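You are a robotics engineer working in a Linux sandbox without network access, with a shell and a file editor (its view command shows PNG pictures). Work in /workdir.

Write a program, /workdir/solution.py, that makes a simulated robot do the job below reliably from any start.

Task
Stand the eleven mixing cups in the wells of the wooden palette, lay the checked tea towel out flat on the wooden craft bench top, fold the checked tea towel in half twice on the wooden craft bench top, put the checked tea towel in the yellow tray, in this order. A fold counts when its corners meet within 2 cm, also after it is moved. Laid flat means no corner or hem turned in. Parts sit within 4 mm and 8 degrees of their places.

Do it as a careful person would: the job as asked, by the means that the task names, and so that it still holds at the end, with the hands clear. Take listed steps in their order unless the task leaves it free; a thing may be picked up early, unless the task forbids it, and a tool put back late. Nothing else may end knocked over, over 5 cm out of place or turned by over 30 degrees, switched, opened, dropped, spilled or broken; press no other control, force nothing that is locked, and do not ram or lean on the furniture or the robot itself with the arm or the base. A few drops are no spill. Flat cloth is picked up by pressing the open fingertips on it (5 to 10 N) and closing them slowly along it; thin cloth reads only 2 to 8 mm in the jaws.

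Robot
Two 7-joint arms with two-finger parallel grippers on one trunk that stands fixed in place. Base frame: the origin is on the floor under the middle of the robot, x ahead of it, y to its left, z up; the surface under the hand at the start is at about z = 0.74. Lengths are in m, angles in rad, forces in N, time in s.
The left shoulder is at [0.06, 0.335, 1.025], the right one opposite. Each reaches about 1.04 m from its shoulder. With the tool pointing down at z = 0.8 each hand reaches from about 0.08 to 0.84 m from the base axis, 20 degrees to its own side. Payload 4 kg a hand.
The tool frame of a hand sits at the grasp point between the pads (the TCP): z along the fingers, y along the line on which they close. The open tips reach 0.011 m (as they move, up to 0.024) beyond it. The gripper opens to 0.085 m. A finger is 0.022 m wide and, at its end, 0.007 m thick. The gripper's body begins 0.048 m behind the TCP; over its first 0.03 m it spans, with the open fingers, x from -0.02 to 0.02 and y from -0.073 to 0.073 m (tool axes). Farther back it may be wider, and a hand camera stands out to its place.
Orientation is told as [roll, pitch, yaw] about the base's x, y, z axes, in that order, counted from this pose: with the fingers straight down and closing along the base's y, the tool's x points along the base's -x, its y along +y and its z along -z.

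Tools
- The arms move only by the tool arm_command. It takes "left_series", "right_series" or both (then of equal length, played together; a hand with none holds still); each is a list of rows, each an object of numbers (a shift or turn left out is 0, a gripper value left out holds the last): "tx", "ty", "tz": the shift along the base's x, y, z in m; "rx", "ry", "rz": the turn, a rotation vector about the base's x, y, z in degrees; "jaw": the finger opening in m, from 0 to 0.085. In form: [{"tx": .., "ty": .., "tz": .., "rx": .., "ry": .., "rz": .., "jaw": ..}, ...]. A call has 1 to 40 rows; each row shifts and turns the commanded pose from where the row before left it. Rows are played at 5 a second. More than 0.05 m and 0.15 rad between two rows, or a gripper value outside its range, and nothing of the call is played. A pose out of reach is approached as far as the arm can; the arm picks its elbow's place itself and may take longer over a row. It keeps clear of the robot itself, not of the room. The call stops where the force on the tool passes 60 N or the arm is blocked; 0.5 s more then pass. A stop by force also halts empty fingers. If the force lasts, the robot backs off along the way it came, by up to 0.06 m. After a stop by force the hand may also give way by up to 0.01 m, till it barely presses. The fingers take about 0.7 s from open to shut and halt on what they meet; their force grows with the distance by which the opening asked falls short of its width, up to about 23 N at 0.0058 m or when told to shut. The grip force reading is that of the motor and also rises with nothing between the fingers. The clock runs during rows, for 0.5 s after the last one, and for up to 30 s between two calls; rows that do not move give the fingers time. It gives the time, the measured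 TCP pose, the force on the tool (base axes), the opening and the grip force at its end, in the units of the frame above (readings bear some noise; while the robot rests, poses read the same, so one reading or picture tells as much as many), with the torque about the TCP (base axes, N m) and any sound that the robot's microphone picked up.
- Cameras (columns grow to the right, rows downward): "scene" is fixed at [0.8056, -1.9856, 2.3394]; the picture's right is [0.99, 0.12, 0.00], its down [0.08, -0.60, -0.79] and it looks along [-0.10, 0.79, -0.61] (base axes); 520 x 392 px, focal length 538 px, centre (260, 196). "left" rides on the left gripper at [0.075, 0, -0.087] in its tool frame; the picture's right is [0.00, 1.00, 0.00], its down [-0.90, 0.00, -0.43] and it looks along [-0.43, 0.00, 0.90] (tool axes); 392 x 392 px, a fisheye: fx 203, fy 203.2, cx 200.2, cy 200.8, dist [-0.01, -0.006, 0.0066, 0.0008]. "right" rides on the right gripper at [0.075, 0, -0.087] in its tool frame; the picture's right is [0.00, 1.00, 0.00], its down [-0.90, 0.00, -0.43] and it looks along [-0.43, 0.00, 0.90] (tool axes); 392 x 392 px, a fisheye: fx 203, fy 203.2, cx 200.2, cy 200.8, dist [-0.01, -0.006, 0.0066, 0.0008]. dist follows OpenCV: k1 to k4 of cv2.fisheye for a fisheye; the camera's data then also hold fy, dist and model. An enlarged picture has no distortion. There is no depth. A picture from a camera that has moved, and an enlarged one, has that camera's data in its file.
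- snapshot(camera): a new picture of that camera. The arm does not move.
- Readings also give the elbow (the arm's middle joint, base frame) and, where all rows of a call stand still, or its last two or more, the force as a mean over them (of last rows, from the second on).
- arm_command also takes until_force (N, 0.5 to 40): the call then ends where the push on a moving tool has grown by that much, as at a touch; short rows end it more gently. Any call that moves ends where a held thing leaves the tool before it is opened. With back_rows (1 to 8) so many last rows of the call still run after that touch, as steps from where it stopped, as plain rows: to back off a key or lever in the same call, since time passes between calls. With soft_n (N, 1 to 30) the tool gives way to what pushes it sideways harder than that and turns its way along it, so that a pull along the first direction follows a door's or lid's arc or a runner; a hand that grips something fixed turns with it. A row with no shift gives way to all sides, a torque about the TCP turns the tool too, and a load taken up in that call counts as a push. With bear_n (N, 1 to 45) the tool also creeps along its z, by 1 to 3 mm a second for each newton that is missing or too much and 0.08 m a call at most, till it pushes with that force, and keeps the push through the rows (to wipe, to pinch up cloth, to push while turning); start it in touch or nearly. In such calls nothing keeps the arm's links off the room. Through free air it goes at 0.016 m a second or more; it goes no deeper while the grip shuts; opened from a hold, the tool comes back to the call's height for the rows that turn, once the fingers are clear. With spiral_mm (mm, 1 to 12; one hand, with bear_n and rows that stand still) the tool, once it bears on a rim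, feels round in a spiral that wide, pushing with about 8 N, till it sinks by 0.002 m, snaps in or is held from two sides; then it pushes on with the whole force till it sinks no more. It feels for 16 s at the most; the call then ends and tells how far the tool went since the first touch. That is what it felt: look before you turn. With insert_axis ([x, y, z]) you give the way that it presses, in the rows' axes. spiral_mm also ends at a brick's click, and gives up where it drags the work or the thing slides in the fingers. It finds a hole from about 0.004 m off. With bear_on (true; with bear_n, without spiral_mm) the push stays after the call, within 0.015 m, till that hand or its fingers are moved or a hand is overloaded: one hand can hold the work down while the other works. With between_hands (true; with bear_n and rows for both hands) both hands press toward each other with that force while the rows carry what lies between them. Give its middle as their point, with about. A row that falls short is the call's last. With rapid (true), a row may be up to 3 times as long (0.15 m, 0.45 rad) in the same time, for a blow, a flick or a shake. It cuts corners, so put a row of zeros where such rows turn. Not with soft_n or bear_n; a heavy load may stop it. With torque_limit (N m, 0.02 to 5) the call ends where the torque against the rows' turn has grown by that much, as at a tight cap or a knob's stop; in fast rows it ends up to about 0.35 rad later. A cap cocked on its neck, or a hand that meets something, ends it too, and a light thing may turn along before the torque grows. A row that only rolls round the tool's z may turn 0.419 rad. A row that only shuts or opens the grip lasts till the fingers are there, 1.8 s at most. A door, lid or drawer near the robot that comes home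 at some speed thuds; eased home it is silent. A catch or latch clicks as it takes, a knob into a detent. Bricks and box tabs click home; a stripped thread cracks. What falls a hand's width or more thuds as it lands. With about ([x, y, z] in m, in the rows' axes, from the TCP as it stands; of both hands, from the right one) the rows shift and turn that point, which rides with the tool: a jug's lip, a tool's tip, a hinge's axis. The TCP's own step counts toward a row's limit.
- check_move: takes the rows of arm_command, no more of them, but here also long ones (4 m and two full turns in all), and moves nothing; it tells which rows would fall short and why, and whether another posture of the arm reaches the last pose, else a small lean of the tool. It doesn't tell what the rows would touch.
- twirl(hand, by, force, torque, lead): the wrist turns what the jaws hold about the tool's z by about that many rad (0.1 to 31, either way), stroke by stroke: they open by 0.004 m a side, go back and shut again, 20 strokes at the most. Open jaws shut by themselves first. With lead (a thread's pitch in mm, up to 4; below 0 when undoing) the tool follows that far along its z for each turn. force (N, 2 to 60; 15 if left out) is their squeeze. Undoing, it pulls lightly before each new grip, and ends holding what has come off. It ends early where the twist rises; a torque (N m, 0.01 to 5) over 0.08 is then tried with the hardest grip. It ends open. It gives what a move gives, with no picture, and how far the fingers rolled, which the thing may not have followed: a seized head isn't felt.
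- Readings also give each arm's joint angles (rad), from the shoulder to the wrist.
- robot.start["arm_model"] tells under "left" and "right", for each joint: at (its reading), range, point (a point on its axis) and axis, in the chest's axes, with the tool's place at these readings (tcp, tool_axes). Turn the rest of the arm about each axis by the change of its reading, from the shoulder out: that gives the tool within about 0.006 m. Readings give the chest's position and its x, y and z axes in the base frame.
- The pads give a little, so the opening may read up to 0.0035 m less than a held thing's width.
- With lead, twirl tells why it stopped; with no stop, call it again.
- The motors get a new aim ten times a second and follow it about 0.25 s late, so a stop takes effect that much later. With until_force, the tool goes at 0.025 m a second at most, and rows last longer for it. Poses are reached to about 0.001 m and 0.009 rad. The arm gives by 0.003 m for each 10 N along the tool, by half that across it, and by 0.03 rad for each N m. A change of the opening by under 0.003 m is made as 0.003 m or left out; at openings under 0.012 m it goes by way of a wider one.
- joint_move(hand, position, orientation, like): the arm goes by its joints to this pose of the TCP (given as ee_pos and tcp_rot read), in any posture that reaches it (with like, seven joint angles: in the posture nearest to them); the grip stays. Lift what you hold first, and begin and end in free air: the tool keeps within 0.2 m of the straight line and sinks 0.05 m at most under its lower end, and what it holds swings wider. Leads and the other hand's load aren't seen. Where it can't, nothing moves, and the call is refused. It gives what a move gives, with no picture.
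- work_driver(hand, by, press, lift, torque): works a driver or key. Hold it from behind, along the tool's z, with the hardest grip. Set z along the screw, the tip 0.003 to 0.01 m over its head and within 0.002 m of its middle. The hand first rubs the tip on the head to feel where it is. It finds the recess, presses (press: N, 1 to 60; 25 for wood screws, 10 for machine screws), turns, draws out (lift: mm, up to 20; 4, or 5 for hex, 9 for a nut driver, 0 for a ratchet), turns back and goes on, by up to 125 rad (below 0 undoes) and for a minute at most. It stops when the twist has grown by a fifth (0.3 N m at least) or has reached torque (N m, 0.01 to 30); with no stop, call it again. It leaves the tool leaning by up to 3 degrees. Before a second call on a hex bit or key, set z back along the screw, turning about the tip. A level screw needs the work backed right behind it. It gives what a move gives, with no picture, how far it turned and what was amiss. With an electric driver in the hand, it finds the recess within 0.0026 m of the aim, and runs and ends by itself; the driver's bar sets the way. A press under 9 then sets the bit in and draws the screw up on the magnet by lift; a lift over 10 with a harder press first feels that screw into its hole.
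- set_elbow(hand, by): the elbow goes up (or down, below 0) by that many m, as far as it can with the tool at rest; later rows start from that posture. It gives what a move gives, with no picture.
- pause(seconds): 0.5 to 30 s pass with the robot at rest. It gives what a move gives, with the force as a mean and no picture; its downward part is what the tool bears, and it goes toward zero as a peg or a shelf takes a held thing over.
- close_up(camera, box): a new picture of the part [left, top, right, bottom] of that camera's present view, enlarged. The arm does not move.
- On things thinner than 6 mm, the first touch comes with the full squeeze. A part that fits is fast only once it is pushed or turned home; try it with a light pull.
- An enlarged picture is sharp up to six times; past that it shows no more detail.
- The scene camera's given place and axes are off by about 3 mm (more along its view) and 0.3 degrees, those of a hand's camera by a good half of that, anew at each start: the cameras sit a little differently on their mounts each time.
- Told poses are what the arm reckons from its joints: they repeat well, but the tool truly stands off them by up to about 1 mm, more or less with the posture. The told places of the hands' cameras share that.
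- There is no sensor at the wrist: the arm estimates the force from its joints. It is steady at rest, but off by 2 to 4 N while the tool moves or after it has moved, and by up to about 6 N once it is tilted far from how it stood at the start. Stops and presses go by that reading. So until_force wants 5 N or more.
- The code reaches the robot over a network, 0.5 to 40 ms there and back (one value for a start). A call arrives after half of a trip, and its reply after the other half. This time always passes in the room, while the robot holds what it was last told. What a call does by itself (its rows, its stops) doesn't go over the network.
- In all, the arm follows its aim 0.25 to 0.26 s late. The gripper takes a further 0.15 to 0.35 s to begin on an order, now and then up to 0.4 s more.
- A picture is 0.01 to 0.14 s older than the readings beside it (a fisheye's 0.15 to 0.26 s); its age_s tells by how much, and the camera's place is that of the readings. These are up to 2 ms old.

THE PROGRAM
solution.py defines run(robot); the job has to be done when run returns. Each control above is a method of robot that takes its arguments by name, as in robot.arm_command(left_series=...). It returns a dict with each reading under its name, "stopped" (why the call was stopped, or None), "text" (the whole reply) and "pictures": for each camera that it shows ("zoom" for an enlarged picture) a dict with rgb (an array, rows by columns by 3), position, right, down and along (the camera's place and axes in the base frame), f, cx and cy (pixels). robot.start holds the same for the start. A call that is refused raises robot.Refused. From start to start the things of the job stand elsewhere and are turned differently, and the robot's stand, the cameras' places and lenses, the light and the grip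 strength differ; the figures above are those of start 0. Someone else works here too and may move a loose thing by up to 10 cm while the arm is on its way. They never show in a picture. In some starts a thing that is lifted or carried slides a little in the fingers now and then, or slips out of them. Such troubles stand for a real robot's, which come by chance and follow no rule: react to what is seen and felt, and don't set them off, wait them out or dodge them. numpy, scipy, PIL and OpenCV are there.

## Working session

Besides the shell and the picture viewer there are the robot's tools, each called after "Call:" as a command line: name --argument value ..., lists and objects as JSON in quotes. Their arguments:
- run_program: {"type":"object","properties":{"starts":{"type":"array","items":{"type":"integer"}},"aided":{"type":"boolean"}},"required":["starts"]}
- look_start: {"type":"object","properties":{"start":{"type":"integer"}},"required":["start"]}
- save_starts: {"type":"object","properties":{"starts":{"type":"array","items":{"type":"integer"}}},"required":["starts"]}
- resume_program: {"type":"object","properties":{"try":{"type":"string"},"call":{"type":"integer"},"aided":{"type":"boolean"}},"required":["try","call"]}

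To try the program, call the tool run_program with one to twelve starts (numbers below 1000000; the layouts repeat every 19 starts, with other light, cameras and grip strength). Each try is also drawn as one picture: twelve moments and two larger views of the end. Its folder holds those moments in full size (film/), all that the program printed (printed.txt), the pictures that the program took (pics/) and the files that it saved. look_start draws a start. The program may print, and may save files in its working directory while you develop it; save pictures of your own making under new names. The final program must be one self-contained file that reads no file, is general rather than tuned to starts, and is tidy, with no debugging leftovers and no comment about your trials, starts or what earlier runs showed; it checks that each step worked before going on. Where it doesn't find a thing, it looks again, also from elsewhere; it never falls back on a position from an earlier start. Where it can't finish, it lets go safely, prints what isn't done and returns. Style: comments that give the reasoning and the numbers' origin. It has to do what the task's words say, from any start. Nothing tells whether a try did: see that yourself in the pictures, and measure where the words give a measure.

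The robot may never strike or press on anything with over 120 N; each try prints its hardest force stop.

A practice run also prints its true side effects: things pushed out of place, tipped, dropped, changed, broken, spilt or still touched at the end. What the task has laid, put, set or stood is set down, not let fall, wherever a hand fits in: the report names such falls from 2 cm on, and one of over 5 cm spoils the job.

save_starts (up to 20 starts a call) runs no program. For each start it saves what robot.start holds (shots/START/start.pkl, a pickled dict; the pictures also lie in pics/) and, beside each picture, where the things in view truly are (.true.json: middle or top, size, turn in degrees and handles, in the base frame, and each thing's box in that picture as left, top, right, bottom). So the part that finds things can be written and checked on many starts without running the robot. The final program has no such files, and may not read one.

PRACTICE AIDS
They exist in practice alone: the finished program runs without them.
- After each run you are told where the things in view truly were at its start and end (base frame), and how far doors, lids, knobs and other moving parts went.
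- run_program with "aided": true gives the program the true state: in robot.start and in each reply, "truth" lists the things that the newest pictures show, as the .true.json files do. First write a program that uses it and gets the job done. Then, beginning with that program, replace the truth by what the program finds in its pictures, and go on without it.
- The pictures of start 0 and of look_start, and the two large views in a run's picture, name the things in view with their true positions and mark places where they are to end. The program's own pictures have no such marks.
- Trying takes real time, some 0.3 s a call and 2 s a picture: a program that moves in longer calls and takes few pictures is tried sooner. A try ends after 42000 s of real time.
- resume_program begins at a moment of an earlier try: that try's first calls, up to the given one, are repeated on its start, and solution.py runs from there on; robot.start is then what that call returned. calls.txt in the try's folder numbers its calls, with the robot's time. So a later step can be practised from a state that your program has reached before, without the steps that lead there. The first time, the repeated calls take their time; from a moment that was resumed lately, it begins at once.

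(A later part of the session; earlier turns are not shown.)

Call:
run_program --starts '[666,667,669,670,671,673,674,676,681,683,614,619]' --aided true

```text
start 666: the program crashed; ended at 1142 s after 990 calls; force stops 0; side effects: towel tray was pushed out of place; picture: runs/061_start666/film.png
truly, at the start (base frame, m): mixing cup middle [0.463, -0.306, 0.764], turned 117.0 degrees; mixing cup middle [0.418, -0.397, 0.764], turned -90.0 degrees; mixing cup middle [0.418, -0.463, 0.764], turned -90.0 degrees; mixing cup middle [0.416, -0.52, 0.764], turned 84.0 degrees; mixing cup middle [0.608, -0.579, 0.758], turned -169.0 degrees; mixing cup middle [0.474, -0.43, 0.764], turned -90.0 degrees; mixing cup middle [0.474, -0.496, 0.764], turned -90.0 degrees; mixing cup middle [0.355, -0.315, 0.756], turned -91.0 degrees; mixing cup middle [0.53, -0.397, 0.764], turned -90.0 degrees; mixing cup middle [0.53, -0.463, 0.764], turned -90.0 degrees; mixing cup middle [0.53, -0.529, 0.764], turned -90.0 degrees; checked tea towel middle [0.646, -0.134, 0.757], its own corners [[0.622, -0.179, 0.741], [0.564, -0.061, 0.741], [0.603, -0.065, 0.759], [0.772, -0.184, 0.741]], 29% lying open; wooden craft bench top top [0.745, -0.105, 0.74], turned -90.0 degrees; towel tray top [0.544, 0.139, 0.744], turned -90.0 degrees; yellow tray middle [0.544, 0.139, 0.752], turned -90.0 degrees; cup board middle [0.56, -0.43, 0.748], turned -90.0 degrees
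truly, at the end (base frame, m): mixing cup middle [0.463, -0.306, 0.764], turned 117.0 degrees; mixing cup middle [0.418, -0.397, 0.764], turned -90.0 degrees; mixing cup middle [0.418, -0.463, 0.764], turned -90.0 degrees; mixing cup middle [0.416, -0.52, 0.764], turned 84.0 degrees; mixing cup middle [0.608, -0.579, 0.758], turned -169.0 degrees; mixing cup middle [0.474, -0.43, 0.764], turned -90.0 degrees; mixing cup middle [0.474, -0.496, 0.764], turned -90.0 degrees; mixing cup middle [0.355, -0.315, 0.756], turned -91.0 degrees; mixing cup middle [0.53, -0.397, 0.764], turned -90.0 degrees; mixing cup middle [0.53, -0.463, 0.764], turned -90.0 degrees; mixing cup middle [0.53, -0.529, 0.764], turned -90.0 degrees; checked tea towel middle [0.473, -0.017, 0.75], its own corners [[0.374, 0.07, 0.754], [0.376, 0.054, 0.746], [0.385, -0.143, 0.741], [0.382, -0.125, 0.742]], 35% lying open; wooden craft bench top top [0.745, -0.105, 0.74], turned -90.0 degrees; towel tray top [0.453, 0.144, 0.744], turned -95.0 degrees; cup board middle [0.56, -0.43, 0.748], turned -90.0 degrees; yellow tray middle [0.453, 0.144, 0.752], turned -95.0 degrees
Trying again, because the right hand holds no cloth.
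Trying again, because the right hand holds no cloth.
Trying again, because the left hand holds no cloth.
Trying again, because the tray did not slide to where it should.
Trying again, because the tray did not slide to where it should.
Trying again, because the tray did not slide to where it should.
Trying again, because the tray did not slide to where it should.
Trying again, because the tray did not slide to where it should.
Trying again, because the tray did not slide to where it should.
Trying again, because the tray did not slide to where it should.
Trying again, because the tray did not slide to where it should.
Trying again, because the tray did not slide to where it should.
Traceback (most recent call last):
  File "solution.py", line 2347, in run
    DEV['towel']=TowelJob(eyes,board,near_edge(view),set()); DEV['towel'].do()
                                                             ~~~~~~~~~~~~~~~^^
  File "solution.py", line 2220, in do
    self.move_tray(self.tray_home)
    ~~~~~~~~~~~~~~^^^^^^^^^^^^^^^^
  File "solution.py", line 2150, in move_tray
    self.lane.tray = slide_tray(self.eyes, tray, goal)
                     ~~~~~~~~~~^^^^^^^^^^^^^^^^^^^^^^^
  File "solution.py", line 622, in slide_tray
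    raise Trouble("the tray did not slide to where it should")
<run_path>.Trouble: the tray did not slide to where it should

start 667: the program ran to its end; ended at 981 s after 806 calls; force stops 0; side effects: towel tray was pushed out of place; picture: runs/061_start667/film.png
truly, at the start (base frame, m): mixing cup middle [0.368, -0.381, 0.764], turned -90.0 degrees; mixing cup middle [0.368, -0.447, 0.764], turned -90.0 degrees; mixing cup middle [0.336, -0.522, 0.764], turned 130.0 degrees; mixing cup middle [0.368, -0.579, 0.764], turned -90.0 degrees; mixing cup middle [0.424, -0.414, 0.764], turned -90.0 degrees; mixing cup middle [0.424, -0.48, 0.764], turned -90.0 degrees; mixing cup middle [0.424, -0.546, 0.764], turned -90.0 degrees; mixing cup middle [0.427, -0.349, 0.764], turned -12.0 degrees; mixing cup middle [0.48, -0.447, 0.764], turned -90.0 degrees; mixing cup middle [0.48, -0.513, 0.764], turned -90.0 degrees; mixing cup middle [0.474, -0.596, 0.764], turned -4.0 degrees; checked tea towel middle [0.599, -0.192, 0.761], its own corners [[0.572, -0.221, 0.741], [0.534, -0.13, 0.776], [0.591, -0.073, 0.741], [0.679, -0.294, 0.741]], 28% lying open; wooden craft bench top top [0.695, -0.155, 0.74], turned -90.0 degrees; towel tray top [0.519, 0.185, 0.744], turned -82.0 degrees; yellow tray middle [0.519, 0.185, 0.752], turned -82.0 degrees; cup board middle [0.51, -0.48, 0.748], turned -90.0 degrees
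truly, at the end (base frame, m): mixing cup middle [0.368, -0.381, 0.764], turned -90.0 degrees; mixing cup middle [0.368, -0.447, 0.764], turned -90.0 degrees; mixing cup middle [0.336, -0.522, 0.764], turned 130.0 degrees; mixing cup middle [0.368, -0.579, 0.764], turned -90.0 degrees; mixing cup middle [0.424, -0.414, 0.764], turned -90.0 degrees; mixing cup middle [0.424, -0.48, 0.764], turned -90.0 degrees; mixing cup middle [0.424, -0.546, 0.764], turned -90.0 degrees; mixing cup middle [0.427, -0.349, 0.764], turned -12.0 degrees; mixing cup middle [0.48, -0.447, 0.764], turned -90.0 degrees; mixing cup middle [0.48, -0.513, 0.764], turned -90.0 degrees; mixing cup middle [0.474, -0.596, 0.764], turned -4.0 degrees; checked tea towel middle [0.495, 0.077, 0.746], its own corners [[0.464, 0.203, 0.746], [0.381, 0.175, 0.741], [0.405, -0.093, 0.741], [0.37, 0.011, 0.741]], 46% lying open; wooden craft bench top top [0.695, -0.155, 0.74], turned -90.0 degrees; towel tray top [0.518, 0.297, 0.744], turned -89.0 degrees; yellow tray middle [0.518, 0.297, 0.752], turned -89.0 degrees
Trying again, because the left hand holds no cloth.
Trying again, because the right hand holds no cloth.
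Trying again, because the tray did not slide to where it should.
Trying again, because the tray did not slide to where it should.
Trying again, because the tray did not slide to where it should.
Trying again, because the tray did not slide to where it should.
Trying again, because the tray did not slide to where it should.

start 669: the program crashed; ended at 1086 s after 971 calls; force stops 0; side effects: towel tray was pushed out of place; picture: runs/061_start669/film.png
truly, at the start (base frame, m): mixing cup middle [0.355, -0.293, 0.756], turned 95.0 degrees; mixing cup middle [0.45, -0.326, 0.764], turned -92.0 degrees; mixing cup middle [0.407, -0.406, 0.764], turned 35.0 degrees; mixing cup middle [0.393, -0.484, 0.764], turned -5.0 degrees; mixing cup middle [0.472, -0.266, 0.764], turned -44.0 degrees; mixing cup middle [0.478, -0.398, 0.764], turned 11.0 degrees; mixing cup middle [0.471, -0.491, 0.764], turned 134.0 degrees; mixing cup middle [0.53, -0.281, 0.764], turned -90.0 degrees; mixing cup middle [0.53, -0.347, 0.764], turned -90.0 degrees; mixing cup middle [0.53, -0.413, 0.764], turned -90.0 degrees; mixing cup middle [0.53, -0.479, 0.764], turned -90.0 degrees; checked tea towel middle [0.58, -0.103, 0.755], its own corners [[0.546, -0.114, 0.741], [0.549, 0.009, 0.742], [0.574, -0.009, 0.766], [0.675, -0.221, 0.741]], 31% lying open; wooden craft bench top top [0.745, -0.055, 0.74], turned -90.0 degrees; towel tray top [0.562, 0.213, 0.744], turned -103.0 degrees; yellow tray middle [0.562, 0.213, 0.752], turned -103.0 degrees; cup board middle [0.56, -0.38, 0.748], turned -90.0 degrees
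truly, at the end (base frame, m): mixing cup middle [0.355, -0.293, 0.756], turned 95.0 degrees; mixing cup middle [0.45, -0.326, 0.764], turned -92.0 degrees; mixing cup middle [0.407, -0.406, 0.764], turned 35.0 degrees; mixing cup middle [0.393, -0.484, 0.764], turned -5.0 degrees; mixing cup middle [0.472, -0.266, 0.764], turned -44.0 degrees; mixing cup middle [0.478, -0.398, 0.764], turned 11.0 degrees; mixing cup middle [0.471, -0.491, 0.764], turned 134.0 degrees; mixing cup middle [0.53, -0.281, 0.764], turned -90.0 degrees; mixing cup middle [0.53, -0.347, 0.764], turned -90.0 degrees; mixing cup middle [0.53, -0.413, 0.764], turned -90.0 degrees; mixing cup middle [0.53, -0.479, 0.764], turned -90.0 degrees; checked tea towel middle [0.477, 0.05, 0.746], its own corners [[0.413, 0.195, 0.751], [0.411, 0.193, 0.745], [0.364, -0.075, 0.741], [0.365, -0.071, 0.743]], 43% lying open; wooden craft bench top top [0.745, -0.055, 0.74], turned -90.0 degrees; towel tray top [0.51, 0.25, 0.744], turned -111.0 degrees; cup board middle [0.56, -0.38, 0.748], turned -90.0 degrees; yellow tray middle [0.51, 0.25, 0.752], turned -111.0 degrees
Trying again, because the right hand holds no cloth.
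Trying again, because the left hand holds no cloth.
Trying again, because the tray did not slide to where it should.
Trying again, because the tray did not slide to where it should.
Trying again, because the tray did not slide to where it should.
Trying again, because the tray did not slide to where it should.
Trying again, because the tray did not slide to where it should.
Trying again, because the tray did not slide to where it should.
Trying again, because the tray did not slide to where it should.
Trying again, because the tray did not slide to where it should.
Trying again, because the tray did not slide to where it should.
Traceback (most recent call last):
  File "solution.py", line 2347, in run
    DEV['towel']=TowelJob(eyes,board,near_edge(view),set()); DEV['towel'].do()
                                                             ~~~~~~~~~~~~~~~^^
  File "solution.py", line 2220, in do
    self.move_tray(self.tray_home)
    ~~~~~~~~~~~~~~^^^^^^^^^^^^^^^^
  File "solution.py", line 2150, in move_tray
    self.lane.tray = slide_tray(self.eyes, tray, goal)
                     ~~~~~~~~~~^^^^^^^^^^^^^^^^^^^^^^^
  File "solution.py", line 622, in slide_tray
    raise Trouble("the tray did not slide to where it should")
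<run_path>.Trouble: the tray did not slide to where it should

start 670: the program ran to its end; ended at 550 s after 343 calls; force stops 0; side effects: towel tray was pushed out of place; picture: runs/061_start670/film.png
truly, at the start (base frame, m): mixing cup middle [0.368, -0.331, 0.764], turned -90.0 degrees; mixing cup middle [0.368, -0.397, 0.764], turned -90.0 degrees; mixing cup middle [0.336, -0.478, 0.764], turned -91.0 degrees; mixing cup middle [0.368, -0.529, 0.764], turned -90.0 degrees; mixing cup middle [0.422, -0.309, 0.764], turned -26.0 degrees; mixing cup middle [0.428, -0.379, 0.764], turned -16.0 degrees; mixing cup middle [0.416, -0.549, 0.764], turned 102.0 degrees; mixing cup middle [0.48, -0.331, 0.764], turned -90.0 degrees; mixing cup middle [0.48, -0.397, 0.764], turned -90.0 degrees; mixing cup middle [0.417, -0.488, 0.764], turned 96.0 degrees; mixing cup middle [0.48, -0.529, 0.764], turned -90.0 degrees; checked tea towel middle [0.54, -0.084, 0.758], its own corners [[0.523, -0.113, 0.741], [0.479, 0.004, 0.741], [0.54, 0.028, 0.741], [0.642, -0.193, 0.741]], 28% lying open; wooden craft bench top top [0.695, -0.105, 0.74], turned -90.0 degrees; towel tray top [0.502, 0.22, 0.744], turned -77.0 degrees; yellow tray middle [0.502, 0.22, 0.752], turned -77.0 degrees; cup board middle [0.51, -0.43, 0.748], turned -90.0 degrees
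truly, at the end (base frame, m): mixing cup middle [0.368, -0.331, 0.764], turned -90.0 degrees; mixing cup middle [0.368, -0.397, 0.764], turned -90.0 degrees; mixing cup middle [0.336, -0.478, 0.764], turned -91.0 degrees; mixing cup middle [0.368, -0.529, 0.764], turned -90.0 degrees; mixing cup middle [0.422, -0.309, 0.764], turned -26.0 degrees; mixing cup middle [0.416, -0.549, 0.764], turned 102.0 degrees; mixing cup middle [0.48, -0.331, 0.764], turned -90.0 degrees; mixing cup middle [0.417, -0.488, 0.764], turned 96.0 degrees; mixing cup middle [0.48, -0.529, 0.764], turned -90.0 degrees; checked tea towel middle [0.671, -0.024, 0.747], its own corners [[0.686, -0.268, 0.741], [0.579, 0.029, 0.741], [0.707, 0.225, 0.747], [0.606, -0.09, 0.742]], 40% lying open; wooden craft bench top top [0.695, -0.105, 0.74], turned -90.0 degrees; towel tray top [0.501, 0.327, 0.744], turned -90.0 degrees; yellow tray middle [0.501, 0.327, 0.752], turned -90.0 degrees
Trying again, because the corners of the folded towel do not meet.

start 671: the program ran to its end; ended at 536 s after 340 calls; force stops 0; side effects: towel tray was pushed out of place; picture: runs/061_start671/film.png
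truly, at the start (base frame, m): mixing cup middle [0.37, -0.241, 0.758], turned -164.0 degrees; mixing cup middle [0.418, -0.297, 0.764], turned -90.0 degrees; mixing cup middle [0.429, -0.344, 0.764], turned -93.0 degrees; mixing cup middle [0.418, -0.429, 0.764], turned -90.0 degrees; mixing cup middle [0.476, -0.244, 0.764], turned -93.0 degrees; mixing cup middle [0.474, -0.33, 0.764], turned -90.0 degrees; mixing cup middle [0.474, -0.396, 0.764], turned -90.0 degrees; mixing cup middle [0.459, -0.493, 0.756], turned 177.0 degrees; mixing cup middle [0.53, -0.297, 0.764], turned -90.0 degrees; mixing cup middle [0.53, -0.363, 0.764], turned -90.0 degrees; mixing cup middle [0.53, -0.429, 0.764], turned -90.0 degrees; checked tea towel middle [0.577, -0.058, 0.756], its own corners [[0.531, -0.104, 0.741], [0.517, 0.024, 0.741], [0.614, 0.053, 0.741], [0.62, -0.137, 0.741]], 29% lying open; wooden craft bench top top [0.745, -0.005, 0.74], turned -90.0 degrees; towel tray top [0.552, 0.28, 0.744], turned -86.0 degrees; cup board middle [0.56, -0.33, 0.748], turned -90.0 degrees; wooden palette middle [0.65, -0.33, 0.758], turned -90.0 degrees
truly, at the end (base frame, m): mixing cup middle [0.37, -0.241, 0.758], turned -164.0 degrees; mixing cup middle [0.418, -0.297, 0.764], turned -90.0 degrees; mixing cup middle [0.429, -0.344, 0.764], turned -93.0 degrees; mixing cup middle [0.418, -0.429, 0.764], turned -90.0 degrees; mixing cup middle [0.476, -0.244, 0.764], turned -93.0 degrees; mixing cup middle [0.474, -0.33, 0.764], turned -90.0 degrees; mixing cup middle [0.474, -0.396, 0.764], turned -90.0 degrees; mixing cup middle [0.459, -0.493, 0.756], turned 177.0 degrees; mixing cup middle [0.53, -0.297, 0.764], turned -90.0 degrees; mixing cup middle [0.53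, -0.363, 0.764], turned -90.0 degrees; mixing cup middle [0.53, -0.429, 0.764], turned -90.0 degrees; checked tea towel middle [0.683, 0.087, 0.747], its own corners [[0.54, -0.007, 0.741], [0.714, 0.304, 0.755], [0.563, 0.181, 0.741], [0.732, -0.142, 0.741]], 49% lying open; wooden craft bench top top [0.745, -0.005, 0.74], turned -90.0 degrees; towel tray top [0.555, 0.428, 0.744], turned -90.0 degrees; yellow tray middle [0.555, 0.428, 0.752], turned -90.0 degrees
Trying again, because the corners of the folded towel do not meet.
Trying again, because the left hand holds no cloth.

start 673: the program crashed; ended at 1167 s after 1008 calls; force stops 0; side effects: towel tray was pushed out of place; picture: runs/061_start673/film.png
truly, at the start (base frame, m): mixing cup middle [0.413, -0.396, 0.764], turned -87.0 degrees; mixing cup middle [0.418, -0.447, 0.764], turned -90.0 degrees; mixing cup middle [0.418, -0.513, 0.764], turned -90.0 degrees; mixing cup middle [0.418, -0.579, 0.764], turned -90.0 degrees; mixing cup middle [0.474, -0.414, 0.764], turned -90.0 degrees; mixing cup middle [0.474, -0.48, 0.764], turned -90.0 degrees; mixing cup middle [0.474, -0.546, 0.764], turned -90.0 degrees; mixing cup middle [0.539, -0.359, 0.764], turned 171.0 degrees; mixing cup middle [0.534, -0.467, 0.764], turned -54.0 degrees; mixing cup middle [0.469, -0.598, 0.764], turned -20.0 degrees; mixing cup middle [0.53, -0.579, 0.764], turned -90.0 degrees; checked tea towel middle [0.652, -0.198, 0.759], its own corners [[0.615, -0.238, 0.741], [0.587, -0.115, 0.741], [0.631, -0.101, 0.741], [0.739, -0.264, 0.741]], 32% lying open; wooden craft bench top top [0.745, -0.155, 0.74], turned -90.0 degrees; towel tray top [0.614, 0.078, 0.744], turned -119.0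 degrees; cup board middle [0.56, -0.48, 0.748], turned -90.0 degrees; wooden palette middle [0.65, -0.48, 0.758], turned -90.0 degrees
truly, at the end (base frame, m): mixing cup middle [0.413, -0.396, 0.764], turned -87.0 degrees; mixing cup middle [0.418, -0.447, 0.764], turned -90.0 degrees; mixing cup middle [0.418, -0.513, 0.764], turned -90.0 degrees; mixing cup middle [0.418, -0.579, 0.764], turned -90.0 degrees; mixing cup middle [0.474, -0.414, 0.764], turned -90.0 degrees; mixing cup middle [0.474, -0.48, 0.764], turned -90.0 degrees; mixing cup middle [0.474, -0.546, 0.764], turned -90.0 degrees; mixing cup middle [0.539, -0.359, 0.764], turned 171.0 degrees; mixing cup middle [0.534, -0.467, 0.764], turned -54.0 degrees; mixing cup middle [0.469, -0.598, 0.764], turned -20.0 degrees; mixing cup middle [0.53, -0.579, 0.764], turned -90.0 degrees; checked tea towel middle [0.471, 0.026, 0.748], its own corners [[0.379, 0.144, 0.75], [0.382, 0.139, 0.745], [0.382, -0.114, 0.741], [0.381, -0.088, 0.755]], 40% lying open; wooden craft bench top top [0.745, -0.155, 0.74], turned -90.0 degrees; towel tray top [0.471, 0.216, 0.744], turned -105.0 degrees; cup board middle [0.56, -0.48, 0.748], turned -90.0 degrees; yellow tray middle [0.471, 0.216, 0.752], turned -105.0 degrees
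Trying again, because the right hand holds no cloth.
Trying again, because stopped in row 12 (right hand): the held thing left the tool; the commanded pose is now the measured one.
Trying again, because the left hand holds no cloth.
Trying again, because the tray did not slide to where it should.
Trying again, because the tray did not slide to where it should.
Trying again, because the tray did not slide to where it should.
Trying again, because the tray did not slide to where it should.
Trying again, because the tray did not slide to where it should.
Trying again, because the tray did not slide to where it should.
Trying again, because the tray did not slide to where it should.
Trying again, because the tray did not slide to where it should.
Trying again, because the tray did not slide to where it should.
Traceback (most recent call last):
  File "solution.py", line 2347, in run
    DEV['towel']=TowelJob(eyes,board,near_edge(view),set()); DEV['towel'].do()
                                                             ~~~~~~~~~~~~~~~^^
  File "solution.py", line 2220, in do
    self.move_tray(self.tray_home)
    ~~~~~~~~~~~~~~^^^^^^^^^^^^^^^^
  File "solution.py", line 2150, in move_tray
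    self.lane.tray = slide_tray(self.eyes, tray, goal)
                     ~~~~~~~~~~^^^^^^^^^^^^^^^^^^^^^^^
  File "solution.py", line 622, in slide_tray
    raise Trouble("the tray did not slide to where it should")
<run_path>.Trouble: the tray did not slide to where it should

start 674: the program ran to its end; ended at 599 s after 428 calls; force stops 0; side effects: towel tray was pushed out of place; picture: runs/061_start674/film.png
truly, at the start (base frame, m): mixing cup middle [0.318, -0.331, 0.764], turned -90.0 degrees; mixing cup middle [0.318, -0.397, 0.764], turned -90.0 degrees; mixing cup middle [0.255, -0.47, 0.756], turned -90.0 degrees; mixing cup middle [0.318, -0.529, 0.764], turned -90.0 degrees; mixing cup middle [0.374, -0.324, 0.764], turned 180.0 degrees; mixing cup middle [0.441, -0.506, 0.764], turned 73.0 degrees; mixing cup middle [0.374, -0.496, 0.764], turned -90.0 degrees; mixing cup middle [0.43, -0.296, 0.764], turned 91.0 degrees; mixing cup middle [0.43, -0.397, 0.764], turned -90.0 degrees; mixing cup middle [0.42, -0.45, 0.764], turned -179.0 degrees; mixing cup middle [0.389, -0.548, 0.764], turned 99.0 degrees; checked tea towel middle [0.537, -0.16, 0.757], its own corners [[0.498, -0.223, 0.741], [0.468, -0.08, 0.741], [0.525, -0.077, 0.741], [0.665, -0.236, 0.741]], 32% lying open; wooden craft bench top top [0.645, -0.105, 0.74], turned -90.0 degrees; towel tray top [0.43, 0.187, 0.744], turned -87.0 degrees; wooden palette middle [0.55, -0.43, 0.758], turned -90.0 degrees; cup board middle [0.46, -0.43, 0.748], turned -90.0 degrees
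truly, at the end (base frame, m): mixing cup middle [0.318, -0.331, 0.764], turned -90.0 degrees; mixing cup middle [0.318, -0.397, 0.764], turned -90.0 degrees; mixing cup middle [0.255, -0.47, 0.756], turned -90.0 degrees; mixing cup middle [0.318, -0.529, 0.764], turned -90.0 degrees; mixing cup middle [0.374, -0.324, 0.764], turned 180.0 degrees; mixing cup middle [0.441, -0.506, 0.764], turned 73.0 degrees; mixing cup middle [0.374, -0.496, 0.764], turned -90.0 degrees; mixing cup middle [0.43, -0.296, 0.764], turned 91.0 degrees; mixing cup middle [0.43, -0.397, 0.764], turned -90.0 degrees; mixing cup middle [0.42, -0.45, 0.764], turned -179.0 degrees; mixing cup middle [0.389, -0.548, 0.764], turned 99.0 degrees; checked tea towel middle [0.457, 0.104, 0.746], its own corners [[0.362, 0.225, 0.777], [0.382, 0.175, 0.768], [0.363, -0.045, 0.744], [0.369, -0.037, 0.741]], 47% lying open; wooden craft bench top top [0.645, -0.105, 0.74], turned -90.0 degrees; towel tray top [0.429, 0.328, 0.744], turned -90.0 degrees; yellow tray middle [0.429, 0.328, 0.752], turned -90.0 degrees
Trying again, because the corners of the folded towel do not meet.
Trying again, because the left hand holds no cloth.

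start 676: the program ran to its end; ended at 616 s after 455 calls; force stops 0; side effects: towel tray was pushed out of place; picture: runs/061_start676/film.png
truly, at the start (base frame, m): mixing cup middle [0.368, -0.381, 0.764], turned -90.0 degrees; mixing cup middle [0.304, -0.443, 0.756], turned -91.0 degrees; mixing cup middle [0.372, -0.501, 0.764], turned 5.0 degrees; mixing cup middle [0.368, -0.579, 0.764], turned -90.0 degrees; mixing cup middle [0.424, -0.414, 0.764], turned -90.0 degrees; mixing cup middle [0.424, -0.48, 0.764], turned -90.0 degrees; mixing cup middle [0.424, -0.546, 0.764], turned -90.0 degrees; mixing cup middle [0.421, -0.363, 0.764], turned -1.0 degrees; mixing cup middle [0.48, -0.447, 0.764], turned -90.0 degrees; mixing cup middle [0.48, -0.513, 0.764], turned -90.0 degrees; mixing cup middle [0.48, -0.579, 0.764], turned -90.0 degrees; checked tea towel middle [0.561, -0.141, 0.757], its own corners [[0.527, -0.194, 0.745], [0.498, -0.045, 0.741], [0.529, -0.031, 0.758], [0.681, -0.23, 0.741]], 31% lying open; wooden craft bench top top [0.695, -0.155, 0.74], turned -90.0 degrees; towel tray top [0.507, 0.115, 0.744], turned -62.0 degrees; cup board middle [0.51, -0.48, 0.748], turned -90.0 degrees; wooden palette middle [0.6, -0.48, 0.758], turned -90.0 degrees
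truly, at the end (base frame, m): mixing cup middle [0.368, -0.381, 0.764], turned -90.0 degrees; mixing cup middle [0.304, -0.443, 0.756], turned -91.0 degrees; mixing cup middle [0.372, -0.501, 0.764], turned 5.0 degrees; mixing cup middle [0.368, -0.579, 0.764], turned -90.0 degrees; mixing cup middle [0.424, -0.414, 0.764], turned -90.0 degrees; mixing cup middle [0.424, -0.48, 0.764], turned -90.0 degrees; mixing cup middle [0.424, -0.546, 0.764], turned -90.0 degrees; mixing cup middle [0.421, -0.363, 0.764], turned -1.0 degrees; mixing cup middle [0.48, -0.447, 0.764], turned -90.0 degrees; mixing cup middle [0.48, -0.513, 0.764], turned -90.0 degrees; mixing cup middle [0.48, -0.579, 0.764], turned -90.0 degrees; checked tea towel middle [0.618, -0.109, 0.746], its own corners [[0.423, -0.145, 0.741], [0.693, 0.091, 0.741], [0.54, -0.12, 0.741], [0.538, -0.191, 0.759]], 49% lying open; wooden craft bench top top [0.695, -0.155, 0.74], turned -90.0 degrees; towel tray top [0.505, 0.302, 0.744], turned -89.0 degrees; yellow tray middle [0.505, 0.302, 0.752], turned -89.0 degrees
Trying again, because the left hand holds no cloth.
Trying again, because the tray did not slide to where it should.
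Trying again, because the tray did not slide to where it should.

start 681: the program ran to its end; ended at 557 s after 358 calls; force stops 0; side effects: towel tray was pushed out of place; picture: runs/061_start681/film.png
truly, at the start (base frame, m): mixing cup middle [0.206, -0.328, 0.756], turned -88.0 degrees; mixing cup middle [0.268, -0.397, 0.764], turned -90.0 degrees; mixing cup middle [0.247, -0.505, 0.764], turned -130.0 degrees; mixing cup middle [0.384, -0.521, 0.764], turned 14.0 degrees; mixing cup middle [0.316, -0.333, 0.764], turned 92.0 degrees; mixing cup middle [0.324, -0.43, 0.764], turned -90.0 degrees; mixing cup middle [0.324, -0.496, 0.764], turned -90.0 degrees; mixing cup middle [0.38, -0.331, 0.764], turned -90.0 degrees; mixing cup middle [0.38, -0.397, 0.764], turned -90.0 degrees; mixing cup middle [0.38, -0.463, 0.764], turned -90.0 degrees; mixing cup middle [0.322, -0.547, 0.764], turned 3.0 degrees; checked tea towel middle [0.484, -0.094, 0.758], its own corners [[0.461, -0.132, 0.741], [0.429, 0.01, 0.741], [0.45, 0.005, 0.747], [0.591, -0.184, 0.741]], 31% lying open; wooden craft bench top top [0.595, -0.105, 0.74], turned -90.0 degrees; towel tray top [0.371, 0.213, 0.744], turned -83.0 degrees; wooden palette middle [0.5, -0.43, 0.758], turned -90.0 degrees; cup board middle [0.41, -0.43, 0.748], turned -90.0 degrees
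truly, at the end (base frame, m): mixing cup middle [0.206, -0.328, 0.756], turned -88.0 degrees; mixing cup middle [0.268, -0.397, 0.764], turned -90.0 degrees; mixing cup middle [0.247, -0.505, 0.764], turned -130.0 degrees; mixing cup middle [0.384, -0.521, 0.764], turned 14.0 degrees; mixing cup middle [0.316, -0.333, 0.764], turned 92.0 degrees; mixing cup middle [0.324, -0.43, 0.764], turned -90.0 degrees; mixing cup middle [0.324, -0.496, 0.764], turned -90.0 degrees; mixing cup middle [0.38, -0.331, 0.764], turned -90.0 degrees; mixing cup middle [0.38, -0.397, 0.764], turned -90.0 degrees; mixing cup middle [0.38, -0.463, 0.764], turned -90.0 degrees; mixing cup middle [0.322, -0.547, 0.764], turned 3.0 degrees; checked tea towel middle [0.661, -0.016, 0.744], its own corners [[0.695, 0.224, 0.762], [0.506, -0.079, 0.745], [0.719, -0.268, 0.749], [0.555, 0.053, 0.741]], 54% lying open; wooden craft bench top top [0.595, -0.105, 0.74], turned -90.0 degrees; towel tray top [0.37, 0.328, 0.744], turned -90.0 degrees; yellow tray middle [0.37, 0.328, 0.752], turned -90.0 degrees
Trying again, because the right hand holds no cloth.
Trying again, because stopped in row 15 (right hand): the held thing left the tool; the commanded pose is now the measured one.
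Trying again, because the left hand holds no cloth.
Trying again, because stopped in row 4 (left hand): the arm was blocked (hand on the other arm); the commanded pose is now the measured one.
Trying again, because the right hand holds no cloth.

start 683: the program crashed; ended at 1072 s after 940 calls; force stops 0; side effects: none; picture: runs/061_start683/film.png
truly, at the start (base frame, m): mixing cup middle [0.318, -0.281, 0.764], turned -90.0 degrees; mixing cup middle [0.318, -0.347, 0.764], turned -90.0 degrees; mixing cup middle [0.293, -0.404, 0.764], turned 103.0 degrees; mixing cup middle [0.255, -0.49, 0.756], turned 91.0 degrees; mixing cup middle [0.374, -0.314, 0.764], turned -90.0 degrees; mixing cup middle [0.374, -0.38, 0.764], turned -90.0 degrees; mixing cup middle [0.37, -0.488, 0.764], turned -123.0 degrees; mixing cup middle [0.43, -0.281, 0.764], turned -90.0 degrees; mixing cup middle [0.43, -0.347, 0.764], turned -90.0 degrees; mixing cup middle [0.43, -0.413, 0.764], turned -90.0 degrees; mixing cup middle [0.43, -0.479, 0.764], turned -90.0 degrees; checked tea towel middle [0.485, -0.007, 0.756], its own corners [[0.465, -0.048, 0.741], [0.43, 0.086, 0.741], [0.453, 0.09, 0.757], [0.607, -0.096, 0.741]], 28% lying open; wooden craft bench top top [0.645, -0.055, 0.74], turned -90.0 degrees; towel tray top [0.488, 0.254, 0.744], turned -74.0 degrees; yellow tray middle [0.488, 0.254, 0.752], turned -74.0 degrees; wooden palette middle [0.55, -0.38, 0.758], turned -90.0 degrees
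truly, at the end (base frame, m): mixing cup middle [0.318, -0.281, 0.764], turned -90.0 degrees; mixing cup middle [0.318, -0.347, 0.764], turned -90.0 degrees; mixing cup middle [0.293, -0.404, 0.764], turned 103.0 degrees; mixing cup middle [0.255, -0.49, 0.756], turned 91.0 degrees; mixing cup middle [0.374, -0.314, 0.764], turned -90.0 degrees; mixing cup middle [0.374, -0.38, 0.764], turned -90.0 degrees; mixing cup middle [0.37, -0.488, 0.764], turned -123.0 degrees; mixing cup middle [0.43, -0.281, 0.764], turned -90.0 degrees; mixing cup middle [0.43, -0.347, 0.764], turned -90.0 degrees; mixing cup middle [0.43, -0.413, 0.764], turned -90.0 degrees; mixing cup middle [0.43, -0.479, 0.764], turned -90.0 degrees; checked tea towel middle [0.473, 0.064, 0.745], its own corners [[0.381, -0.076, 0.743], [0.376, -0.078, 0.744], [0.379, 0.184, 0.754], [0.384, 0.177, 0.745]], 45% lying open; wooden craft bench top top [0.645, -0.055, 0.74], turned -90.0 degrees; towel tray top [0.452, 0.27, 0.744], turned -90.0 degrees; cup board middle [0.46, -0.38, 0.748], turned -90.0 degrees; wooden palette middle [0.55, -0.38, 0.758], turned -90.0 degrees
Trying again, because the right hand holds no cloth.
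Trying again, because the left hand holds no cloth.
Trying again, because the tray did not slide to where it should.
Trying again, because the tray did not slide to where it should.
Trying again, because the tray did not slide to where it should.
Trying again, because the tray did not slide to where it should.
Trying again, because the tray did not slide to where it should.
Trying again, because the tray did not slide to where it should.
Trying again, because the tray did not slide to where it should.
Trying again, because the tray did not slide to where it should.
Trying again, because the tray did not slide to where it should.
Traceback (most recent call last):
  File "solution.py", line 2347, in run
    DEV['towel']=TowelJob(eyes,board,near_edge(view),set()); DEV['towel'].do()
                                                             ~~~~~~~~~~~~~~~^^
  File "solution.py", line 2220, in do
    self.move_tray(self.tray_home)
    ~~~~~~~~~~~~~~^^^^^^^^^^^^^^^^
  File "solution.py", line 2150, in move_tray
    self.lane.tray = slide_tray(self.eyes, tray, goal)
                     ~~~~~~~~~~^^^^^^^^^^^^^^^^^^^^^^^
  File "solution.py", line 622, in slide_tray
    raise Trouble("the tray did not slide to where it should")
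<run_path>.Trouble: the tray did not slide to where it should

start 614: the program ran to its end; ended at 647 s after 461 calls; force stops 0; side effects: towel tray was pushed out of place; picture: runs/061_start614/film.png
truly, at the start (base frame, m): mixing cup middle [0.37, -0.241, 0.758], turned -164.0 degrees; mixing cup middle [0.418, -0.297, 0.764], turned -90.0 degrees; mixing cup middle [0.429, -0.344, 0.764], turned -93.0 degrees; mixing cup middle [0.418, -0.429, 0.764], turned -90.0 degrees; mixing cup middle [0.476, -0.244, 0.764], turned -93.0 degrees; mixing cup middle [0.474, -0.33, 0.764], turned -90.0 degrees; mixing cup middle [0.474, -0.396, 0.764], turned -90.0 degrees; mixing cup middle [0.459, -0.493, 0.756], turned 177.0 degrees; mixing cup middle [0.53, -0.297, 0.764], turned -90.0 degrees; mixing cup middle [0.53, -0.363, 0.764], turned -90.0 degrees; mixing cup middle [0.53, -0.429, 0.764], turned -90.0 degrees; checked tea towel middle [0.577, -0.058, 0.756], its own corners [[0.531, -0.104, 0.741], [0.517, 0.024, 0.741], [0.614, 0.053, 0.741], [0.62, -0.137, 0.741]], 29% lying open; towel tray top [0.552, 0.28, 0.744], turned -86.0 degrees; cup board middle [0.56, -0.33, 0.748], turned -90.0 degrees; wooden palette middle [0.65, -0.33, 0.758], turned -90.0 degrees; yellow tray middle [0.552, 0.28, 0.752], turned -86.0 degrees
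truly, at the end (base frame, m): mixing cup middle [0.37, -0.241, 0.758], turned -164.0 degrees; mixing cup middle [0.418, -0.297, 0.764], turned -90.0 degrees; mixing cup middle [0.429, -0.344, 0.764], turned -93.0 degrees; mixing cup middle [0.418, -0.429, 0.764], turned -90.0 degrees; mixing cup middle [0.476, -0.244, 0.764], turned -93.0 degrees; mixing cup middle [0.474, -0.33, 0.764], turned -90.0 degrees; mixing cup middle [0.474, -0.396, 0.764], turned -90.0 degrees; mixing cup middle [0.459, -0.493, 0.756], turned 177.0 degrees; mixing cup middle [0.53, -0.297, 0.764], turned -90.0 degrees; mixing cup middle [0.53, -0.363, 0.764], turned -90.0 degrees; checked tea towel middle [0.541, 0.199, 0.744], its own corners [[0.412, 0.097, 0.749], [0.412, 0.093, 0.749], [0.483, 0.287, 0.761], [0.477, 0.29, 0.746]], 43% lying open; wooden craft bench top top [0.745, -0.005, 0.74], turned -90.0 degrees; towel tray top [0.555, 0.424, 0.744], turned -90.0 degrees; yellow tray middle [0.555, 0.424, 0.752], turned -90.0 degrees
Trying again, because the right hand holds no cloth.
Trying again, because right hand out of reach, approached as far as the arm can: row 4 (row 4: the arm would meet the other arm; short by 0.012 m and 0.0 rad).
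Trying again, because stopped in row 5 (left hand): the held thing left the tool; the commanded pose is now the measured one.
Trying again, because the right hand holds no cloth.

start 619: the program ran to its end; ended at 560 s after 356 calls; force stops 0; side effects: towel tray was pushed out of place; picture: runs/061_start619/film.png
truly, at the start (base frame, m): mixing cup middle [0.368, -0.381, 0.764], turned -90.0 degrees; mixing cup middle [0.304, -0.443, 0.756], turned -91.0 degrees; mixing cup middle [0.372, -0.501, 0.764], turned 5.0 degrees; mixing cup middle [0.368, -0.579, 0.764], turned -90.0 degrees; mixing cup middle [0.424, -0.414, 0.764], turned -90.0 degrees; mixing cup middle [0.424, -0.48, 0.764], turned -90.0 degrees; mixing cup middle [0.424, -0.546, 0.764], turned -90.0 degrees; mixing cup middle [0.421, -0.363, 0.764], turned -1.0 degrees; mixing cup middle [0.48, -0.447, 0.764], turned -90.0 degrees; mixing cup middle [0.48, -0.513, 0.764], turned -90.0 degrees; mixing cup middle [0.48, -0.579, 0.764], turned -90.0 degrees; checked tea towel middle [0.561, -0.141, 0.757], its own corners [[0.527, -0.194, 0.745], [0.498, -0.045, 0.741], [0.529, -0.031, 0.758], [0.681, -0.23, 0.741]], 31% lying open; wooden craft bench top top [0.695, -0.155, 0.74], turned -90.0 degrees; towel tray top [0.507, 0.115, 0.744], turned -62.0 degrees; cup board middle [0.51, -0.48, 0.748], turned -90.0 degrees; wooden palette middle [0.6, -0.48, 0.758], turned -90.0 degrees
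truly, at the end (base frame, m): mixing cup middle [0.368, -0.381, 0.764], turned -90.0 degrees; mixing cup middle [0.372, -0.501, 0.764], turned 5.0 degrees; mixing cup middle [0.368, -0.579, 0.764], turned -90.0 degrees; mixing cup middle [0.424, -0.414, 0.764], turned -90.0 degrees; mixing cup middle [0.424, -0.48, 0.764], turned -90.0 degrees; mixing cup middle [0.424, -0.546, 0.764], turned -90.0 degrees; mixing cup middle [0.421, -0.363, 0.764], turned -1.0 degrees; mixing cup middle [0.48, -0.447, 0.764], turned -90.0 degrees; mixing cup middle [0.48, -0.513, 0.764], turned -90.0 degrees; mixing cup middle [0.48, -0.579, 0.764], turned -90.0 degrees; checked tea towel middle [0.628, -0.094, 0.749], its own corners [[0.712, 0.105, 0.741], [0.699, -0.245, 0.757], [0.438, -0.222, 0.751], [0.599, -0.113, 0.743]], 40% lying open; wooden craft bench top top [0.695, -0.155, 0.74], turned -90.0 degrees; towel tray top [0.507, 0.297, 0.744], turned -90.0 degrees; yellow tray middle [0.507, 0.297, 0.752], turned -90.0 degrees
Trying again, because the right hand holds no cloth.
Trying again, because the corners of the folded towel do not meet.
Trying again, because the right hand holds no cloth.
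```

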